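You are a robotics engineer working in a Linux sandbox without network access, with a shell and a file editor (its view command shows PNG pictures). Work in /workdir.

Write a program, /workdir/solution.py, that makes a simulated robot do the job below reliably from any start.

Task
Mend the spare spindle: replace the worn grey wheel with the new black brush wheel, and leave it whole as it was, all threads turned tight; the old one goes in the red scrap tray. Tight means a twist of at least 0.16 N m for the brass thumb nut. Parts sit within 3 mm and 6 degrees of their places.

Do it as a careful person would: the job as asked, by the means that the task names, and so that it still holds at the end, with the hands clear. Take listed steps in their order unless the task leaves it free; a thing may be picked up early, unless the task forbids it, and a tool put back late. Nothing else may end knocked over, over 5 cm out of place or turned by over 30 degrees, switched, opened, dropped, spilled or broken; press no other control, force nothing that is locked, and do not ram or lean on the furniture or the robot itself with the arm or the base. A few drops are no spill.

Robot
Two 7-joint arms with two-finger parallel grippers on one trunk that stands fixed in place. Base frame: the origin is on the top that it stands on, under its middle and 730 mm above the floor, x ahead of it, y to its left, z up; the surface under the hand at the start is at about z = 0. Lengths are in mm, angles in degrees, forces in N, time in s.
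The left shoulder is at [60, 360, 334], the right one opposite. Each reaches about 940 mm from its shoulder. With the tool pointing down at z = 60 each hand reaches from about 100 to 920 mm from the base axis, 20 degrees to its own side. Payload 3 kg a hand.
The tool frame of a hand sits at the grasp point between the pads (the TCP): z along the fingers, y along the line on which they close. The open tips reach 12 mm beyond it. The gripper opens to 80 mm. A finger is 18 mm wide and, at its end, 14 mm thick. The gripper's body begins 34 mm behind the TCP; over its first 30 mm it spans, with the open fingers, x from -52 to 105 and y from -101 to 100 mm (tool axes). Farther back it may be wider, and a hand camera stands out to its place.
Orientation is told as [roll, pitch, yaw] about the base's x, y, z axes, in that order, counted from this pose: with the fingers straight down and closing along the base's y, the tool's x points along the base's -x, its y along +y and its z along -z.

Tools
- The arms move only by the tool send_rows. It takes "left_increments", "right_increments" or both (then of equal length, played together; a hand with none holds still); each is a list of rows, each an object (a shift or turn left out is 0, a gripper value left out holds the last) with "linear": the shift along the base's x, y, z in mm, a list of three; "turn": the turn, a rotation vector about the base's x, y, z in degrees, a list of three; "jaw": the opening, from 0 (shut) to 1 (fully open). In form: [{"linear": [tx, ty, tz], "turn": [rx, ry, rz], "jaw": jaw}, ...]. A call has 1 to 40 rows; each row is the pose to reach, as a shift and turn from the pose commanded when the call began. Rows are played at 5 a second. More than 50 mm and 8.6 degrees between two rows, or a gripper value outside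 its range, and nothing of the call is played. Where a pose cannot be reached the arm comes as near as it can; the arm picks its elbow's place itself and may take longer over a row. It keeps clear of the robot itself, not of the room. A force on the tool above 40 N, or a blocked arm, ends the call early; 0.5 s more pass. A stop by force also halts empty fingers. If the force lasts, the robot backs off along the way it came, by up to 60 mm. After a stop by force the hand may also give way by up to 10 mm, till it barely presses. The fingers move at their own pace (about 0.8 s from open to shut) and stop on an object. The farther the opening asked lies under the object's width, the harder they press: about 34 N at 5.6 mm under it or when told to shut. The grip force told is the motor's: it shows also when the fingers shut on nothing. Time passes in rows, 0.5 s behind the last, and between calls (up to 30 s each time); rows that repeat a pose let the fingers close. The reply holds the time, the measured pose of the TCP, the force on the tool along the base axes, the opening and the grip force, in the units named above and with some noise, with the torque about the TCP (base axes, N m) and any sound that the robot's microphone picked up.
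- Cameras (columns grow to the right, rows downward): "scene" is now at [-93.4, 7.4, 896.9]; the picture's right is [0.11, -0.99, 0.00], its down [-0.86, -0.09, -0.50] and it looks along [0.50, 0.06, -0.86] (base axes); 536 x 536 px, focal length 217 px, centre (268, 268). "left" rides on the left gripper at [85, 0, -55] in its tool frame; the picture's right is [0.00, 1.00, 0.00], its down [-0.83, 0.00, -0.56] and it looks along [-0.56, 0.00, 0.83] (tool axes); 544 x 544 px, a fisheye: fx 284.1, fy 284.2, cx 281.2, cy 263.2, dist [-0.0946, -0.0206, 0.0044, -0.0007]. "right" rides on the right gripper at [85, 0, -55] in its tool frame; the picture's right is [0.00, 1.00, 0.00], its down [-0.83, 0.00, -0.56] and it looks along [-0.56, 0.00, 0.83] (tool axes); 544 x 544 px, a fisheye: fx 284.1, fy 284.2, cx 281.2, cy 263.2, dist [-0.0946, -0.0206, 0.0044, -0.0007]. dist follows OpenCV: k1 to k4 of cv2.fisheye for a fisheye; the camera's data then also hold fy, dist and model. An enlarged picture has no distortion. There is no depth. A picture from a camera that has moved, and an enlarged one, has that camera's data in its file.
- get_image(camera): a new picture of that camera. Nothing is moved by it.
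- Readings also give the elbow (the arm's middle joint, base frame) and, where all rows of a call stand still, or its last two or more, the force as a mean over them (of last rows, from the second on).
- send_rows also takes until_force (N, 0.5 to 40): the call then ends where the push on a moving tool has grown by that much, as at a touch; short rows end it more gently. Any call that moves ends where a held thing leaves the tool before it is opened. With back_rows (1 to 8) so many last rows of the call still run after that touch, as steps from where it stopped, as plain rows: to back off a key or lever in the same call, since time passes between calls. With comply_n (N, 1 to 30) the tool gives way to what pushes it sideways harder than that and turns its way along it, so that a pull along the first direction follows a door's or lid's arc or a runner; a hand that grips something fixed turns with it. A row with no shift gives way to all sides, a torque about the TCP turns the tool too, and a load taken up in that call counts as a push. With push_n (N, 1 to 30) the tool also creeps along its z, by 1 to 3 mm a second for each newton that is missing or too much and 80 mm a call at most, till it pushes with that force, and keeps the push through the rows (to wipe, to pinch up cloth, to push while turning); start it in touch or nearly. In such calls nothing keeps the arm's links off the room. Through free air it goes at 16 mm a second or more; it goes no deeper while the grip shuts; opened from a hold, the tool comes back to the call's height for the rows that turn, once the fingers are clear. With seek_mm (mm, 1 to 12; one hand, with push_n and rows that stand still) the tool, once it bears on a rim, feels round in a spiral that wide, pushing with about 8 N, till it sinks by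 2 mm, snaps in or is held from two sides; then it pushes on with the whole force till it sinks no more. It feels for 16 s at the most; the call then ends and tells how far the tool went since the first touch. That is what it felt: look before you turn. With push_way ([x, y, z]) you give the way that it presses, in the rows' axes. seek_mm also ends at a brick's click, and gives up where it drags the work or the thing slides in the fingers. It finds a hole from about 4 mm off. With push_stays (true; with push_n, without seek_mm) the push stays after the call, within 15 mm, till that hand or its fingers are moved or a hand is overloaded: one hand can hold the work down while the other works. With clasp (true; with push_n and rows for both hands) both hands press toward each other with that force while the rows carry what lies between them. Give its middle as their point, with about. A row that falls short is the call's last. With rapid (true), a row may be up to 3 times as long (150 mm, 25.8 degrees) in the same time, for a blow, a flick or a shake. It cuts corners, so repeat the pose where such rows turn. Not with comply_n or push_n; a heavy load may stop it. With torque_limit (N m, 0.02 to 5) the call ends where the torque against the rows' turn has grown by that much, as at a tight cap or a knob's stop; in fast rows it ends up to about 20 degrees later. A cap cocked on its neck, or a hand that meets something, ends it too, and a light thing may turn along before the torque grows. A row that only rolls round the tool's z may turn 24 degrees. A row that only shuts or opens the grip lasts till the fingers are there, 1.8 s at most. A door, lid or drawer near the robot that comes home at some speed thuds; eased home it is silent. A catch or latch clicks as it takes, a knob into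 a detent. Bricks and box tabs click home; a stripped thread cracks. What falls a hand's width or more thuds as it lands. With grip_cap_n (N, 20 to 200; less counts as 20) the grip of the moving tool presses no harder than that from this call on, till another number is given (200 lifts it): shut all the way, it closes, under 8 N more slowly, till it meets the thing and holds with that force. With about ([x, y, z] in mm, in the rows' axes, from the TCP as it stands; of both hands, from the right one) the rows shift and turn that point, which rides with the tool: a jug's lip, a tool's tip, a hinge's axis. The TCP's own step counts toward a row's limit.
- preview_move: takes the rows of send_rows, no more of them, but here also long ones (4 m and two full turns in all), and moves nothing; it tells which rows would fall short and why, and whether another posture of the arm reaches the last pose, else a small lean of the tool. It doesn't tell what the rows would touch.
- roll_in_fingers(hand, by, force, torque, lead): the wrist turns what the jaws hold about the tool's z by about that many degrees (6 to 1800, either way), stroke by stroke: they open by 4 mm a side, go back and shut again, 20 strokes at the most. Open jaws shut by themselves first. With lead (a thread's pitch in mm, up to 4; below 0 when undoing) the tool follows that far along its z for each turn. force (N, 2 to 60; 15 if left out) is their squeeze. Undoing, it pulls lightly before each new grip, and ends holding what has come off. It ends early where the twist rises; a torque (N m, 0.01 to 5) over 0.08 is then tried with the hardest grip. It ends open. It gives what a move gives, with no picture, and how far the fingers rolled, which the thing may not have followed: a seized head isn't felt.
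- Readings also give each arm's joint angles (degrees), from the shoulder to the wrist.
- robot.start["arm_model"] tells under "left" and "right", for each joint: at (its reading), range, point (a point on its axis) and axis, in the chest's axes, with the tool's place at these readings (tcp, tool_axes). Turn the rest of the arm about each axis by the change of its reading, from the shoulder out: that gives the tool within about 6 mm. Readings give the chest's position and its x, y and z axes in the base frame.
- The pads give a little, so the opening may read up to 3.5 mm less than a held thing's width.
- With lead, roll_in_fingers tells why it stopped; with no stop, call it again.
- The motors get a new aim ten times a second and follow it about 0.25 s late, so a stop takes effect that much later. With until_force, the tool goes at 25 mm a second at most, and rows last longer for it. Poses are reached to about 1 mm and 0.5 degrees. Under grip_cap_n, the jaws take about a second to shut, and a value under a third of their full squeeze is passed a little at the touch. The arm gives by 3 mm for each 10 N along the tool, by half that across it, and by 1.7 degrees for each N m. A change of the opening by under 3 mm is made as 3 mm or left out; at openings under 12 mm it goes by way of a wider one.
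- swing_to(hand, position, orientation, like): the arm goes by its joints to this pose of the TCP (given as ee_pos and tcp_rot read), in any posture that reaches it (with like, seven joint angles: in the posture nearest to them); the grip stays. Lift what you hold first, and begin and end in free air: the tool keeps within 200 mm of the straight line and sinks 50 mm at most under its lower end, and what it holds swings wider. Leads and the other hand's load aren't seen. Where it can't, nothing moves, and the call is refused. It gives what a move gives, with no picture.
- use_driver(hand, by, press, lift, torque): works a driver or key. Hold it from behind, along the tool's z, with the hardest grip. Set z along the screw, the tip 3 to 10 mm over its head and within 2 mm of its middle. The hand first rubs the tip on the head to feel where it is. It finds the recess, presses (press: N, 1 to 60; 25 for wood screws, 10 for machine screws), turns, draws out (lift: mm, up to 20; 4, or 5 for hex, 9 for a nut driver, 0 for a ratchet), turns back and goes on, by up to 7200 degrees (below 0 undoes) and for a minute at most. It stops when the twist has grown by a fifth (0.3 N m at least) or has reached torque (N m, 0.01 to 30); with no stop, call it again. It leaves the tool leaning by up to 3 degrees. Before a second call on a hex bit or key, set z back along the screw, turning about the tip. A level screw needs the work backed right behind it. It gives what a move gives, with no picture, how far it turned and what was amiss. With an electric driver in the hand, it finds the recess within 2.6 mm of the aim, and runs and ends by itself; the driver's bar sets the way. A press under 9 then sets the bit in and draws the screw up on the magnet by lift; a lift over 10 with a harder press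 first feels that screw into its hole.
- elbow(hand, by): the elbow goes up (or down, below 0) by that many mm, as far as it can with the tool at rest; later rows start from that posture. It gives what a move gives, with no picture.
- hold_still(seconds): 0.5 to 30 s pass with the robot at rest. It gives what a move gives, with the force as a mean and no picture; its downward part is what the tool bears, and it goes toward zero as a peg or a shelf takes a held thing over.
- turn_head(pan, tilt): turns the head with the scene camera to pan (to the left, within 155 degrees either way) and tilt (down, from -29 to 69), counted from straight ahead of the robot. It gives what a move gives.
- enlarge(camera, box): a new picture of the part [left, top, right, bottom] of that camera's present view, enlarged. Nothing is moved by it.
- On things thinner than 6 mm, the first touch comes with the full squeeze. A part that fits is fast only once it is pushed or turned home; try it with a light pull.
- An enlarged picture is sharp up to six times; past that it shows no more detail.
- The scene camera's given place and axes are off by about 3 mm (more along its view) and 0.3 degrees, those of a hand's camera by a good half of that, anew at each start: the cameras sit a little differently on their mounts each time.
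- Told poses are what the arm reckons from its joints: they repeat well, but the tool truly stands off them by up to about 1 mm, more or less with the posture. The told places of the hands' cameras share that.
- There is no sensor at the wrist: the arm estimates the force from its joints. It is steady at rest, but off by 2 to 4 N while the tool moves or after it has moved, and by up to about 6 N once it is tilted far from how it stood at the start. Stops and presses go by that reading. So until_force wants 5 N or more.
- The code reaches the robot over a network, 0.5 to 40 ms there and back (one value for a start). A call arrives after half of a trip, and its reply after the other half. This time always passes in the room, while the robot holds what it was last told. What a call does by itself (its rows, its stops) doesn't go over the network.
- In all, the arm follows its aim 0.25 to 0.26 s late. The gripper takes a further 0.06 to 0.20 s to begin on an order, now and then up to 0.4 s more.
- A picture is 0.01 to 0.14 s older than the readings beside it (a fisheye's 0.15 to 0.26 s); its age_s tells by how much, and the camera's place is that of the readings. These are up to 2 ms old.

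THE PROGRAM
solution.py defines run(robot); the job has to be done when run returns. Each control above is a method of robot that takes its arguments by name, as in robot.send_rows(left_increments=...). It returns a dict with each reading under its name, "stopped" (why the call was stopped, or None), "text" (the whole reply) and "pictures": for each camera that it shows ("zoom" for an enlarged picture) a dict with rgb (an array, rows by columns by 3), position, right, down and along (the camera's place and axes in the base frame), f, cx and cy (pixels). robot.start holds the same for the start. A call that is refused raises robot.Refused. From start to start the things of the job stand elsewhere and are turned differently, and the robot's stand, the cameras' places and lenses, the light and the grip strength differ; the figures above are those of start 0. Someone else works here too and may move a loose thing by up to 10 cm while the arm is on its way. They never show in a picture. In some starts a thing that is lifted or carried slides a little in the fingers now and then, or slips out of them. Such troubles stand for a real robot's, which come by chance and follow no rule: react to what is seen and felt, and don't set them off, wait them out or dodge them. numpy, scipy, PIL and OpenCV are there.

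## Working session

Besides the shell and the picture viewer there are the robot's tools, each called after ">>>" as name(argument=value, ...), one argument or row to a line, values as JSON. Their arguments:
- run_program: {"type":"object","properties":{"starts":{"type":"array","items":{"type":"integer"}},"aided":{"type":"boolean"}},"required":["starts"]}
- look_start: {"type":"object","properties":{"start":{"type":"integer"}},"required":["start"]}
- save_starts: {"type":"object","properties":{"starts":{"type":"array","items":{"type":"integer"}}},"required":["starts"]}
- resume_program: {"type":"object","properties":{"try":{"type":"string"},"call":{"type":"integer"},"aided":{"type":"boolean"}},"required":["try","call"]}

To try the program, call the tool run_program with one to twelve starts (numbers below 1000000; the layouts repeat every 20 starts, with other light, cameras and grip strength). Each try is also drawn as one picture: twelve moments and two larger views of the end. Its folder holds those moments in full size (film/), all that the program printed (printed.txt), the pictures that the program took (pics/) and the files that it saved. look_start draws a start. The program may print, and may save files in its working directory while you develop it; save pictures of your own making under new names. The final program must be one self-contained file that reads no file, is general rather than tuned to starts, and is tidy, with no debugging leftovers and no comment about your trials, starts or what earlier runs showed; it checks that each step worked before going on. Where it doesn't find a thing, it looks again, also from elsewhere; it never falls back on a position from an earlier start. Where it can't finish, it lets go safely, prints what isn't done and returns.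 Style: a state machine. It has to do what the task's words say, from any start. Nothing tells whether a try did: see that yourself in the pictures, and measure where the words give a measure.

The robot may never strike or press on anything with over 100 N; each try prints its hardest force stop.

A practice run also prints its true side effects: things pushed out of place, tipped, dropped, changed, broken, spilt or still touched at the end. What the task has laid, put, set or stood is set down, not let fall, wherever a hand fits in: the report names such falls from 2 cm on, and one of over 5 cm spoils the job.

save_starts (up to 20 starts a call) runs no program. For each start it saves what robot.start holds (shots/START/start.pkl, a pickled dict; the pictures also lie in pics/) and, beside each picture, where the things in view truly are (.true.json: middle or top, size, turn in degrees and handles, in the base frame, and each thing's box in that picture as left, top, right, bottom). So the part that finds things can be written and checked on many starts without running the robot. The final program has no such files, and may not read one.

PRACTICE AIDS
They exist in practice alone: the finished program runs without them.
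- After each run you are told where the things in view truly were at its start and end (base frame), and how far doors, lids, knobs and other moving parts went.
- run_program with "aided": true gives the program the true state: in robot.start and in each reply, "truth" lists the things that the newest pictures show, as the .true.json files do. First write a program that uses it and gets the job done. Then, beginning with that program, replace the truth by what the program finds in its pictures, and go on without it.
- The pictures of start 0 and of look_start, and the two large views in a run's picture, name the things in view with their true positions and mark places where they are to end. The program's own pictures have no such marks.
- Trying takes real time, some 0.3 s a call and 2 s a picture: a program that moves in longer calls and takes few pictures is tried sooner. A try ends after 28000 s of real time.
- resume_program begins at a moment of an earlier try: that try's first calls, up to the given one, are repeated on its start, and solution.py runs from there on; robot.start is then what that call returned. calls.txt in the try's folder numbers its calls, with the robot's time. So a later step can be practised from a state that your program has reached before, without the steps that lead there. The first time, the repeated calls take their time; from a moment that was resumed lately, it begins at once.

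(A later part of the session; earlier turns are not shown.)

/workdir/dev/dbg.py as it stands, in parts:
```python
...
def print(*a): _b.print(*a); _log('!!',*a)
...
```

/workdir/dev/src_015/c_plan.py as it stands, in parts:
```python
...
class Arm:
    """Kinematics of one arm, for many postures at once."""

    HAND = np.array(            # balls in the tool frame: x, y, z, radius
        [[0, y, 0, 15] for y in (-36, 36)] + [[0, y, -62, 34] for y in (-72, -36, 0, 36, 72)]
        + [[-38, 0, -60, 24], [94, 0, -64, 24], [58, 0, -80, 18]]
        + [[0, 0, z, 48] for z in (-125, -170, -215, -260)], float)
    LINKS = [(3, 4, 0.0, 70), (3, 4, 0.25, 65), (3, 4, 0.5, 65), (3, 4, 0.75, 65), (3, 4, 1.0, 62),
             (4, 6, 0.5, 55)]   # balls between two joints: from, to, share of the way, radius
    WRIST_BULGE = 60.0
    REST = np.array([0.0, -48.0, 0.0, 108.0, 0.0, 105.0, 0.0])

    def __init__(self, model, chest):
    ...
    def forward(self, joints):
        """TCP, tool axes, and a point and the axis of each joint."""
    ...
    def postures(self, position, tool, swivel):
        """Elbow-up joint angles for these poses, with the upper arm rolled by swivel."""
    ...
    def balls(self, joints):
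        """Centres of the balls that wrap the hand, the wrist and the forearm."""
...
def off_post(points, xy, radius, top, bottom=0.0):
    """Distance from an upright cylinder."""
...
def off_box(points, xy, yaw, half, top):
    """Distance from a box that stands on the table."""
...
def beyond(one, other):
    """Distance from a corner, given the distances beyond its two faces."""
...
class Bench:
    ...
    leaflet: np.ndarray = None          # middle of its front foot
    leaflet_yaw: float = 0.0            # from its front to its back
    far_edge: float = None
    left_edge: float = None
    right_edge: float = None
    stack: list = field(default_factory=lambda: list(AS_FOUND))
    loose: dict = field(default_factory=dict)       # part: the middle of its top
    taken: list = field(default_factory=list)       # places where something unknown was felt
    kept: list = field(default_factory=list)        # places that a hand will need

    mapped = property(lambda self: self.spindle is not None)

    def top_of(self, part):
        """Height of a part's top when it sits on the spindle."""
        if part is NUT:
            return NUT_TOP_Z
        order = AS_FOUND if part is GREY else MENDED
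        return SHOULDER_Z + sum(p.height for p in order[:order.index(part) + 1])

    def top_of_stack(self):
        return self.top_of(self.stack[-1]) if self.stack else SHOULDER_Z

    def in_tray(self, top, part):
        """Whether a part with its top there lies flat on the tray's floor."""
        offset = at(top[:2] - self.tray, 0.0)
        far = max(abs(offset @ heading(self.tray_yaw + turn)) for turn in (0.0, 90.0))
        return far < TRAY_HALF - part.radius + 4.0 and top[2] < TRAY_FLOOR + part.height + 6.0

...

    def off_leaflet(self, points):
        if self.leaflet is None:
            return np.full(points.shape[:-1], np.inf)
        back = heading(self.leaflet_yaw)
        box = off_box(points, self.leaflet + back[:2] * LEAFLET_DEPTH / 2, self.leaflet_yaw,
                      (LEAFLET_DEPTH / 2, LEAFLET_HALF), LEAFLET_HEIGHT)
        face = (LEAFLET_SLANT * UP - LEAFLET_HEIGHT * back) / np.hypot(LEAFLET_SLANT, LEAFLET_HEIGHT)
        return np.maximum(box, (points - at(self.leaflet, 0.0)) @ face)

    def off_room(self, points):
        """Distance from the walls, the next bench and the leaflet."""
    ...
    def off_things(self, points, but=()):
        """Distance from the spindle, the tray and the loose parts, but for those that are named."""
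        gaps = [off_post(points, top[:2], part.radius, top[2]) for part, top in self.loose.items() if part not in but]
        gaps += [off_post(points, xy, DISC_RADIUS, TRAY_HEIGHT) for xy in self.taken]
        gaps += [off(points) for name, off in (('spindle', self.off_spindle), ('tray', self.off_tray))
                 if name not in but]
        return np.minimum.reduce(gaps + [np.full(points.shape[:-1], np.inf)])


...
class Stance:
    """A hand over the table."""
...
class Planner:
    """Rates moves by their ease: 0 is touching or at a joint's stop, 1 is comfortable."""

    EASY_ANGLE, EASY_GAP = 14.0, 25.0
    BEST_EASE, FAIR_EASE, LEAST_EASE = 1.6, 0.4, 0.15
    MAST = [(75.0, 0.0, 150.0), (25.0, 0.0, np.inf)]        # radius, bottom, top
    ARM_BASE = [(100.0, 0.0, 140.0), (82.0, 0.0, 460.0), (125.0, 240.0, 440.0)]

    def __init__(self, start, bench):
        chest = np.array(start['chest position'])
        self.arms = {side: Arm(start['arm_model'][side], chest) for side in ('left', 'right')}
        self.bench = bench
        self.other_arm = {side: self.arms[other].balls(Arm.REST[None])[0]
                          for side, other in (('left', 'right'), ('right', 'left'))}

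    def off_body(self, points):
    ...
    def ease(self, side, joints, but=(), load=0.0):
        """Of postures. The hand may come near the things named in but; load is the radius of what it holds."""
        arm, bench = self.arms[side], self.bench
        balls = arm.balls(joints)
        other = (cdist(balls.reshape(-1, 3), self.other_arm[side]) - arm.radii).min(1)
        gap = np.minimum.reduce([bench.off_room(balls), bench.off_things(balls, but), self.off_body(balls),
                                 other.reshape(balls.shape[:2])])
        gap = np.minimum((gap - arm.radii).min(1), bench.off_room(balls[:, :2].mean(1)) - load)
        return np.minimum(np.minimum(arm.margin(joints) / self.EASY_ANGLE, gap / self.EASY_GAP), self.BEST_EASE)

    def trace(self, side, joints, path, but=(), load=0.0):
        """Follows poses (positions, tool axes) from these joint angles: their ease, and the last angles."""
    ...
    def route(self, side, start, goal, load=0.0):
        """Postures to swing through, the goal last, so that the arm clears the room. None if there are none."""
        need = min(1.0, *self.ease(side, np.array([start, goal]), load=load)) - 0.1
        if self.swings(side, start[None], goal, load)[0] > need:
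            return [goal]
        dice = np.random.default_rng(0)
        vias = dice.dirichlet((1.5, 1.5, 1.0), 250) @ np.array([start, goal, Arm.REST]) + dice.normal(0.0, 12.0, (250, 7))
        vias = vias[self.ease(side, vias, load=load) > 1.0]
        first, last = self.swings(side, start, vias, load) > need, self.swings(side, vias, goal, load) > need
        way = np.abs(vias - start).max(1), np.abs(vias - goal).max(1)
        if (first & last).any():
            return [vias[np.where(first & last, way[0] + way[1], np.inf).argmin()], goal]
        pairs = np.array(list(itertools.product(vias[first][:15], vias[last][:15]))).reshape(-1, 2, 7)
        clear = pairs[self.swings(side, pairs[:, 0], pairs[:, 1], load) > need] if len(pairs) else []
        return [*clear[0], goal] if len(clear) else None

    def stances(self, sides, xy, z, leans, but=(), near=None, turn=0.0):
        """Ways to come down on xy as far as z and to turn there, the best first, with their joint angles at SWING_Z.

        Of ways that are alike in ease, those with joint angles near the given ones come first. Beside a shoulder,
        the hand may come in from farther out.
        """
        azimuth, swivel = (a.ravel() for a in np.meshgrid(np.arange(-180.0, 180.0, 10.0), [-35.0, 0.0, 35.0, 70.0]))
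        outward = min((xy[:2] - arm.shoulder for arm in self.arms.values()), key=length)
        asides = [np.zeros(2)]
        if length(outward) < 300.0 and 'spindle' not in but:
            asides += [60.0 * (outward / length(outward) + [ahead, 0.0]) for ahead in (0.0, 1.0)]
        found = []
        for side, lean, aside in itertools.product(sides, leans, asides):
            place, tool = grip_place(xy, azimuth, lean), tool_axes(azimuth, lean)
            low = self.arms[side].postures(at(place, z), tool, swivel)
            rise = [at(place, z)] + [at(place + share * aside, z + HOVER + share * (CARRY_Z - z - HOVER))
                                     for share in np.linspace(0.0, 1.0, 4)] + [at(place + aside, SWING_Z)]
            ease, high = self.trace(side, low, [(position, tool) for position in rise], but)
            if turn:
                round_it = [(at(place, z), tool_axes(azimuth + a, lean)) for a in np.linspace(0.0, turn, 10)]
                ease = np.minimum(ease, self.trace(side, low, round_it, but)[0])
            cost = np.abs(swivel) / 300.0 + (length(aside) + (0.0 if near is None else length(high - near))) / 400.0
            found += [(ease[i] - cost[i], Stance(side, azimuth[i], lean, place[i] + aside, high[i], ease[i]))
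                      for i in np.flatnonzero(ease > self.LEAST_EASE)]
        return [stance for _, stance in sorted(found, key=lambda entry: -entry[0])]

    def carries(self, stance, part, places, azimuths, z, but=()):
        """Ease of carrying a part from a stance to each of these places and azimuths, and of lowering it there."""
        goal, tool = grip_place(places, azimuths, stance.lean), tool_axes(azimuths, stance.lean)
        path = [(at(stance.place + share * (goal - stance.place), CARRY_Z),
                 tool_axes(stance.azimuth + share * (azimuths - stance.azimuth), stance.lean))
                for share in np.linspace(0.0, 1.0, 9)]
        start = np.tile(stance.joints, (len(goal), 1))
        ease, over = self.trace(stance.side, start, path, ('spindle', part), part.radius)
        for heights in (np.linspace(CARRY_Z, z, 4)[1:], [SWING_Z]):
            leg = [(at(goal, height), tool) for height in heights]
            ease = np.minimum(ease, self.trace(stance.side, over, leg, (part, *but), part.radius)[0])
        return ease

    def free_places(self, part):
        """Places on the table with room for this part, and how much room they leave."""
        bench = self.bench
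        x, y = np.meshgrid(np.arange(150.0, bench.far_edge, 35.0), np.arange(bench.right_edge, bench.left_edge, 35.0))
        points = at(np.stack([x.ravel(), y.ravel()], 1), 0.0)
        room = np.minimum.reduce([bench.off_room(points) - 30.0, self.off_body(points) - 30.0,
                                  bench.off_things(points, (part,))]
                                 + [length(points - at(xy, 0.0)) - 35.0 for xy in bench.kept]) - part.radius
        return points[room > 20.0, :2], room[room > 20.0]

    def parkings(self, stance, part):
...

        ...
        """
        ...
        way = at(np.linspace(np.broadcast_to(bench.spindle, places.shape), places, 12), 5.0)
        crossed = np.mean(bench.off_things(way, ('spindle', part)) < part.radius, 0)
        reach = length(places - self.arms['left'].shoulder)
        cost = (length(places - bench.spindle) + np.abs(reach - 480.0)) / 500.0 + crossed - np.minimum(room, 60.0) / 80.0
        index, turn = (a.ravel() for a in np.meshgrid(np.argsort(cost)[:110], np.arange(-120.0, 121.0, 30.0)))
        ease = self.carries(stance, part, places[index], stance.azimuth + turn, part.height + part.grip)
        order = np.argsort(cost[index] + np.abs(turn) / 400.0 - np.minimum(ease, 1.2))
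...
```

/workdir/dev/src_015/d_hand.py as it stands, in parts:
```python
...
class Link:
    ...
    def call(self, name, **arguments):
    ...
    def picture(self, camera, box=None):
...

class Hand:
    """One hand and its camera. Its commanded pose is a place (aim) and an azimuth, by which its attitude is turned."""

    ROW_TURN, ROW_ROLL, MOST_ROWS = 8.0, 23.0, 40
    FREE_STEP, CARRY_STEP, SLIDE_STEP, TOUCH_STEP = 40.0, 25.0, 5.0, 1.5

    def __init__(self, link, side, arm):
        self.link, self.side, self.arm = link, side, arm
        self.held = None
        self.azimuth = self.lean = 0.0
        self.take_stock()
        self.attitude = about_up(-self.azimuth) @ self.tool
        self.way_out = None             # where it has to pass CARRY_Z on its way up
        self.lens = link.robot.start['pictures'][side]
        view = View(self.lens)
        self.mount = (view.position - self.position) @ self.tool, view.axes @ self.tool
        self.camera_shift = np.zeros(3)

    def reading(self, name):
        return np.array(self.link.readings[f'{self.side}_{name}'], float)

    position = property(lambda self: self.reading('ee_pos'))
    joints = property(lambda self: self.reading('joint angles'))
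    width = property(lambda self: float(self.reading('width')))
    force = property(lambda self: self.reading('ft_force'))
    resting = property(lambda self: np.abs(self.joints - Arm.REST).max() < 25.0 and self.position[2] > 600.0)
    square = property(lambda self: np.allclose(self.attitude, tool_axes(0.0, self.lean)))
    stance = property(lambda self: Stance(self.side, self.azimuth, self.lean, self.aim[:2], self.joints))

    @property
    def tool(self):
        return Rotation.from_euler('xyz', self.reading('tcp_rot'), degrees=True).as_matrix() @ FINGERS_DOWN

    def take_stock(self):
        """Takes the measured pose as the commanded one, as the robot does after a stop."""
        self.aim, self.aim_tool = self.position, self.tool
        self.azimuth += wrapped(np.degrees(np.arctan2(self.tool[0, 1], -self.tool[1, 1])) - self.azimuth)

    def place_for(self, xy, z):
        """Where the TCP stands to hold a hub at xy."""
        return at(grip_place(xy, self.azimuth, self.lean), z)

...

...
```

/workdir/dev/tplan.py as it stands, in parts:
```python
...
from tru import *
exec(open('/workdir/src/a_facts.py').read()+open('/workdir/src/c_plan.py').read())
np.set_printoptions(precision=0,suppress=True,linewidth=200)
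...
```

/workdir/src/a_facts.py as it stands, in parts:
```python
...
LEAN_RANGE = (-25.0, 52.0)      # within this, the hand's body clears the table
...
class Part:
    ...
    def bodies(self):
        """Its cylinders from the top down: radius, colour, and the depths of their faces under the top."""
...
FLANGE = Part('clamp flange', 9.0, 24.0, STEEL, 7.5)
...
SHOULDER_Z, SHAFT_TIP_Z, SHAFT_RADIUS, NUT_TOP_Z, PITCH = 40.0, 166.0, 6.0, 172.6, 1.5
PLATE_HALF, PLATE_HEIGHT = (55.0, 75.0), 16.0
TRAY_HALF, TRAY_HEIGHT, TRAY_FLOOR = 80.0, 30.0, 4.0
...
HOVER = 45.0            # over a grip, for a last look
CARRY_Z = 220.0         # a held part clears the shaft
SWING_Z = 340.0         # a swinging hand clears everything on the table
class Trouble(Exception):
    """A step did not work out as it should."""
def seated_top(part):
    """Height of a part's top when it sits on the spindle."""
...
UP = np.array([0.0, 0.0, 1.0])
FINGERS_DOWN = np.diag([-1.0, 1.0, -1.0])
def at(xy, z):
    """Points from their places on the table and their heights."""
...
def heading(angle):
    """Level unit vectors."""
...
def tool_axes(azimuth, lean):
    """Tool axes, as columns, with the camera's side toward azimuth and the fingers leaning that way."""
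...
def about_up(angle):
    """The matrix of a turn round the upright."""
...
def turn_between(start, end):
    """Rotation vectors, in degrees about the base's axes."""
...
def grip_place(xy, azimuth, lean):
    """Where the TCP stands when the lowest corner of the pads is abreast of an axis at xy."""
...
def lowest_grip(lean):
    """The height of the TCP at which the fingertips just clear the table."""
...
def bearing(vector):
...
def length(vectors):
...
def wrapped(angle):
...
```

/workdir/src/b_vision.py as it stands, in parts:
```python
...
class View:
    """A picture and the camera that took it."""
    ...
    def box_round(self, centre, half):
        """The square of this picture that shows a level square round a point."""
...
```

```bash
cd /workdir && python3 - <<'E'
def sub(f,a,b,n=1):
    s=open(f).read(); assert s.count(a)>=1,(f,a); 
    if n==1: assert s.count(a)==1,(f,a,s.count(a))
    open(f,'w').write(s.replace(a,b))
def span(f,a,b,new):
    s=open(f).read(); i=s.index(a); j=s.index(b,i) if b else len(s); open(f,'w').write(s[:i]+new+s[j:])
f='src/c_plan.py'
sub(f,"[[0, y, 0, 15] for y in (-36, 36)] +","[[0, y, -6, 10] for y in (-47, -30, 30, 47)] +")
sub(f,'''    kept: list = field(default_factory=list)        # places that a hand will need
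''','''    kept: list = field(default_factory=list)        # places that a hand will need
    fallen: set = field(default_factory=set)        # loose parts that may not lie flat and the right way up
    false_leads: list = field(default_factory=list)     # a part, and a place where something else looks like it
''')
span(f,"    def top_of(self, part):","    def top_of_stack","")
sub(f,"return self.top_of(self.stack[-1])","return seated_top(self.stack[-1])")
span(f,"    def in_tray","    def off_leaflet",'''    def beyond_tray(self, points):
        """How far points lie outside the tray's walls, seen from above."""
        offset = at(points[..., :2] - self.tray, 0.0)
        return np.abs(offset @ heading(self.tray_yaw + np.array([0.0, 90.0])).T).max(-1) - TRAY_HALF

    def in_tray(self, top, part):
        """Whether a part with its top there lies flat on the tray's floor."""
        return self.beyond_tray(top) < 4.0 - part.radius and top[2] < TRAY_FLOOR + part.height + 6.0

    def off_spindle(self, points):
        gaps = [off_post(points, self.spindle, radius, seated_top(part) - upper)
                for part in self.stack for radius, _, upper, _ in part.bodies[:2]]
        return np.minimum.reduce(gaps + [off_box(points, self.spindle, 0.0, PLATE_HALF, PLATE_HEIGHT),
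                                         off_post(points, self.spindle, FLANGE.hub, SHOULDER_Z),
                                         off_post(points, self.spindle, SHAFT_RADIUS, SHAFT_TIP_Z)])

    def off_tray(self, points):
        return beyond(np.abs(self.beyond_tray(points) + 2.0) - 2.0, points[..., 2] - TRAY_HEIGHT)

''')
sub(f,'''        gaps = [off_post(points, top[:2], part.radius, top[2]) for part, top in self.loose.items() if part not in but]
''','''        gaps = [off_post(points, top[:2], part.radius, max(top[2], 20.0))
                for part, top in self.loose.items() if part not in but]
''')
sub(f,"bench.off_room(balls[:, :2].mean(1)) - load)","bench.off_room(balls[:, :4].mean(1)) - load)")
sub(f,"(125.0, 240.0, 440.0)]","(125.0, 240.0, 440.0)]")
sub(f,'''        vias = dice.dirichlet((1.5, 1.5, 1.0), 250) @ np.array([start, goal, Arm.REST]) + dice.normal(0.0, 12.0, (250, 7))
''','''        vias = dice.dirichlet((1.5, 1.5, 1.0), 250) @ np.array([start, goal, Arm.REST])
        vias += dice.normal(0.0, 12.0, vias.shape)
''')
span(f,"    def stances(","    def carries(",'''    def stances(self, sides, xy, z, leans, but=(), near=None, turn=0.0, tilt=0.0):
        """Ways to come down on xy as far as z and to turn or tilt there, the best first, with the joints at SWING_Z.

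        Of ways that are alike in ease, those with joint angles near the given ones come first. Beside a shoulder,
        the hand may come in from farther out.
        """
        azimuth, swivel = (a.ravel() for a in np.meshgrid(np.arange(-180.0, 180.0, 10.0), [-35.0, 0.0, 35.0, 70.0]))
        outward = min((xy[:2] - arm.shoulder for arm in self.arms.values()), key=length)
        asides = [np.zeros(2)]
        if length(outward) < 300.0 and 'spindle' not in but and z < CARRY_Z - HOVER:
            asides += [60.0 * (outward / length(outward) + [ahead, 0.0]) for ahead in (0.0, 1.0)]
        found = []
        for side, lean, aside in itertools.product(sides, leans, asides):
            place, tool, depth = grip_place(xy, azimuth, lean), tool_axes(azimuth, lean), max(z, lowest_grip(lean))
            low = self.arms[side].postures(at(place, depth), tool, swivel)
            rise = [at(place, depth), *np.linspace(at(place, depth + HOVER), at(place + aside, CARRY_Z), 4),
                    at(place + aside, SWING_Z)]
            ease, high = self.trace(side, low, [(position, tool) for position in rise], but)
            if turn or tilt:
                sweep = [(rise[0], tool_axes(azimuth + share * turn, lean + share * tilt))
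                         for share in np.linspace(0.0, 1.0, 10)]
                ease = np.minimum(ease, self.trace(side, low, sweep, but)[0])
            cost = np.abs(swivel) / 300.0 + (length(aside) + (0.0 if near is None else length(high - near))) / 400.0
            found += [(ease[i] - cost[i], Stance(side, azimuth[i], lean, place[i] + aside, high[i], ease[i]))
                      for i in np.flatnonzero(ease > self.LEAST_EASE)]
        return [stance for _, stance in sorted(found, key=lambda entry: -entry[0])]

    def tippings(self, part, middle, axis):
        """Stances from which a part is gripped across its axis and, by the hand's tilt, turned toward its top."""
        found = []
        for lean, end in (LEAN_RANGE[::-1], LEAN_RANGE)[:1 if part.disc_colour else 2]:
            for stance in self.stances(self.arms, middle, middle[2], [lean], (part,), tilt=end - lean):
                off = abs(wrapped(stance.azimuth - bearing(axis * (end - lean))))
                if off <= 6.0 or (part.reversible and off >= 174.0) or axis[2] < -0.95:
                    found.append(stance)
        return sorted(found, key=lambda stance: -min(stance.ease, 1.0))

''')
sub(f,'''        room = np.minimum.reduce([bench.off_room(points) - 30.0, self.off_body(points) - 30.0,
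                                  bench.off_things(points, (part,))]
''','''        room = np.minimum.reduce([bench.off_room(points) - 30.0, self.off_body(at(points, CARRY_Z + 60.0)) - 30.0,
                                  bench.off_things(points, (part,)), bench.beyond_tray(points)]
''')
sub(f,'''        crossed = np.mean(bench.off_things(way, ('spindle', part)) < part.radius, 0)
''','''        crossed = np.mean(np.minimum(bench.off_things(way, ('spindle', part)), bench.beyond_tray(way)) < part.radius, 0)
''')
sub(f,'''        cost = (length(places - bench.spindle) + np.abs(reach - 480.0)) / 500.0 + crossed - np.minimum(room, 60.0) / 80.0
''','''        cost = (length(places - bench.spindle) + np.abs(reach - 480.0)) / 500.0 + crossed
        cost -= np.minimum(room, 130.0 if part in bench.fallen else 60.0) / 80.0
''')

f='src/d_hand.py'
span(f,"class Hand:",None,'''class Hand:
    """One hand and its camera. Its commanded pose is a place (aim), an azimuth and a lean."""

    ROW_TURN, ROW_ROLL, MOST_ROWS = 8.0, 23.0, 40
    FREE_STEP, CARRY_STEP, SLIDE_STEP, TOUCH_STEP = 40.0, 25.0, 5.0, 1.5

    def __init__(self, link, side, arm):
        self.link, self.side, self.arm = link, side, arm
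        self.held = None
        self.firm = True                # the held part sits squarely in the fingers
        self.azimuth = self.lean = 0.0
        self.skew = np.eye(3)           # how the tool is turned from what azimuth and lean say
        self.take_stock()
        self.way_out = None             # where it has to pass CARRY_Z on its way up
        self.lens = link.robot.start['pictures'][side]
        view = View(self.lens)
        self.mount = (view.position - self.position) @ self.tool, view.axes @ self.tool
        self.camera_shift = np.zeros(3)

    def reading(self, name):
        return np.array(self.link.readings[f'{self.side}_{name}'], float)

    position = property(lambda self: self.reading('ee_pos'))
    joints = property(lambda self: self.reading('joint angles'))
    width = property(lambda self: float(self.reading('width')))
    resting = property(lambda self: np.abs(self.joints - Arm.REST).max() < 25.0 and self.position[2] > 600.0)
    square = property(lambda self: np.allclose(self.skew, np.eye(3)))
    pose = property(lambda self: np.r_[self.aim, self.azimuth, self.lean])
    stance = property(lambda self: Stance(self.side, self.azimuth, self.lean, self.aim[:2], self.joints))

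    @property
    def tool(self):
        return Rotation.from_euler('xyz', self.reading('tcp_rot'), degrees=True).as_matrix() @ FINGERS_DOWN

    def axes(self, pose):
        return tool_axes(pose[3], pose[4]) @ self.skew

    def take_stock(self):
        """Takes the measured pose as the commanded one, as the robot does after a stop."""
        self.aim, self.aim_tool = self.position, self.tool
        self.azimuth += wrapped(bearing(np.cross(UP, self.tool[:, 1])) - self.azimuth)
        if length(turn_between(self.tool, self.axes(self.pose))) > self.ROW_TURN:
            self.skew = tool_axes(self.azimuth, self.lean).T @ self.tool

    def adopt(self, stance):
        """Counts azimuth and lean as the stance does, in which the hand stands."""
        self.azimuth, self.lean, self.skew = stance.azimuth, stance.lean, np.eye(3)

    def place_for(self, xy, z):
        """Where the TCP stands to hold a hub at xy."""
        return at(grip_place(xy, self.azimuth, self.lean), z)

    def grips(self, part):
        return -4.0 < self.width - 2.0 * part.hub < 2.5 if self.firm else self.width > 5.0

    def check_hold(self, reply):
        if self.held and ('left the tool' in (reply['stopped'] or '') or not self.grips(self.held)):
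            part, self.held = self.held, None
            self.take_stock()
            raise Trouble(f'the {part.name} slipped out')

    def path(self, targets, step, turn=ROW_TURN):
        """Poses, a step apart, along straight lines through the targets: places, with or without azimuth and lean."""
        poses = [self.pose]
        for target in targets:
            goal = np.hstack([np.r_[target], poses[-1][len(np.r_[target]):]])
            change = goal - poses[-1]
            count = np.ceil(max(length(change[:3]) / step, length(change[3:]) / turn, 1e-6))
            poses += list(np.linspace(poses[-1], goal, int(count) + 1)[1:])
        return poses[1:]

    def play(self, poses, jaw=None, **options):
        """Plays the poses, and tells why the robot stopped short of the last, if it did."""
        if length(turn_between(self.aim_tool, self.axes(self.pose))) > 0.5:
            poses = [self.pose] + poses
        for first in range(0, len(poses), self.MOST_ROWS):
            batch, start = poses[first:first + self.MOST_ROWS], self.aim
            rows = [{'linear': (pose[:3] - start).tolist(), **({} if jaw is None else {'jaw': jaw}),
                     'turn': turn_between(self.aim_tool, self.axes(pose)).tolist()} for pose in batch]
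            reply = self.link.call('send_rows', **{f'{self.side}_increments': rows}, **options)
            self.aim, (self.azimuth, self.lean) = batch[-1][:3], batch[-1][3:]
            self.aim_tool = self.axes(batch[-1])
            self.check_hold(reply)
            if reply['stopped']:
                if 'as far along as the tool got' in reply['stopped']:
                    way = (self.aim - start) / length(self.aim - start)
                    self.aim = start + way * ((self.position - start) @ way)
                else:
                    self.take_stock()
                return reply['stopped']
            if 'push_n' in options:
                self.aim = at(self.aim, self.position[2])
            if length(self.position - self.aim) > 7.0 or length(turn_between(self.tool, self.aim_tool)) > 4.0:
                self.take_stock()
                raise Trouble(f'the {self.side} hand fell short of its pose')
        return None

    def can_follow(self, *targets):
        """Whether the robot agrees to go through these targets, which keep the lean."""
        rows = [{'linear': (pose[:3] - self.aim).tolist(), 'turn': [0.0, 0.0, float(pose[3] - self.azimuth)]}
                for pose in self.path(targets, 120.0, 30.0)]
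        reply = self.link.call('preview_move', **{f'{self.side}_increments': rows})
        return not any('fall short' in name for name in reply)

    def travel(self, *targets, jaw=None):
        """Goes through free air."""
        stopped = self.play(self.path(targets, self.CARRY_STEP if self.held else self.FREE_STEP), jaw)
        if stopped:
            raise Trouble(f'the {self.side} hand was stopped on its way ({stopped})')
        self.aim = self.aim + 0.3 * (self.position - self.aim)

    def rise(self, z=CARRY_Z):
        """Goes up clear of whatever it is at."""
        way = []
        if self.way_out is not None and self.aim[2] < CARRY_Z - HOVER:
            way += [at(self.aim, max(self.aim[2], min(self.aim[2] + HOVER, 110.0))), at(self.way_out, CARRY_Z)]
        self.way_out = None
        last = way[-1] if way else self.aim
        if last[2] < z - 1.0:
            way.append(at(last, z))
        if way:
            self.travel(*way)

    def feel_to(self, z, force, step):
        """Goes straight up or down, unless it meets this force. Tells whether it got there."""
        return not self.play(self.path([at(self.aim, z)], step), until_force=force)

    def lower_to(self, z):
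        """Goes down, the last of the way slowly, till it is there or touches something. Tells where it got."""
        if self.feel_to(z + 4.0, 8.0, self.SLIDE_STEP):
            self.feel_to(z, 6.0, self.TOUCH_STEP)
        return self.position[2]

    def slide(self, z):
        """Goes up or down the shaft, and tries a little aside where it catches. Tells whether it got there."""
        middle, back = self.aim, 1.5 * np.sign(self.aim[2] - z)
        for aside, way in zip(np.linspace(0.6, 1.6, 8), itertools.count(0.0, 135.0)):
            if self.feel_to(z, 14.0, self.SLIDE_STEP):
                return True
            self.play(self.path([at(middle + aside * heading(way), self.aim[2] + back)], self.SLIDE_STEP))
        self.play(self.path([at(middle, self.aim[2])], self.SLIDE_STEP))
        return False

    def roll(self, angle, rise=0.0, pivot=None, turn=ROW_ROLL, **options):
        """Turns the upright tool round its own axis or round an upright one at the pivot."""
        poses = self.path([(self.aim + rise * UP, self.azimuth + angle)], self.FREE_STEP, turn)
        if pivot is not None:
            arm = at(self.aim, 0.0) - at(pivot, 0.0)
            for pose in poses:
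                pose[:3] += about_up(pose[3] - self.azimuth) @ arm - arm
        return self.play(poses, **options)

    def set_jaw(self, jaw):
        if jaw > 0.0:
            self.held = None
        self.play([self.pose] * 2, jaw)

    def take(self, part, firm=True):
        """Shuts the fingers on a part: on its hub, or if not firm, anyhow."""
        self.firm = firm
        self.set_jaw(0.0)
        if not self.grips(part):
            raise Trouble(f'the fingers missed the {part.name}')
        self.held = part

    def swing(self, joints):
        """Goes by the joints to a posture. Tells whether it got there."""
        position, tool = (value[0] for value in self.arm.forward(joints[None])[:2])
        angles = Rotation.from_matrix(tool @ FINGERS_DOWN).as_euler('xyz', degrees=True)
        reply = self.link.call('swing_to', hand=self.side, position=position.tolist(), orientation=angles.tolist(),
                               like=joints.tolist())
        self.take_stock()
        self.skew = tool_axes(self.azimuth, self.lean).T @ self.tool
        self.check_hold(reply)
        if reply['stopped'] or length(self.position - position) > 7.0:
            return False
        self.aim, self.aim_tool = position, tool
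        return True

    def look(self, centre, half=None):
        """A view with the hand's camera: the whole, or enlarged on a level square round a point."""
        self.check_hold(self.link.call('hold_still', seconds=0.5))
        right, down, along = self.mount[1] @ self.tool.T
        shift = self.tool @ self.camera_shift
        whole = View({**self.lens, 'position': self.position + self.tool @ self.mount[0],
                      'right': right, 'down': down, 'along': along}, shift)
        return View(self.link.picture(self.side, half and whole.box_round(centre, half)), shift)
''')
E
python3 - <<'E'
exec(open('/workdir/src/a_facts.py').read())
for az in (0,40,-130):
    t=tool_axes(az,30.); print(bearing(np.cross(UP,t[:,1])), np.degrees(np.arctan2(t[0,1],-t[1,1])))
print(np.r_[(np.array([1.,2,3]),5.)], np.r_[np.array([1.,2,3])])
E
```

```text
0.0 0.0
40.0 40.0
-130.0 -130.0
[1. 2. 3. 5.] [1. 2. 3.]
```

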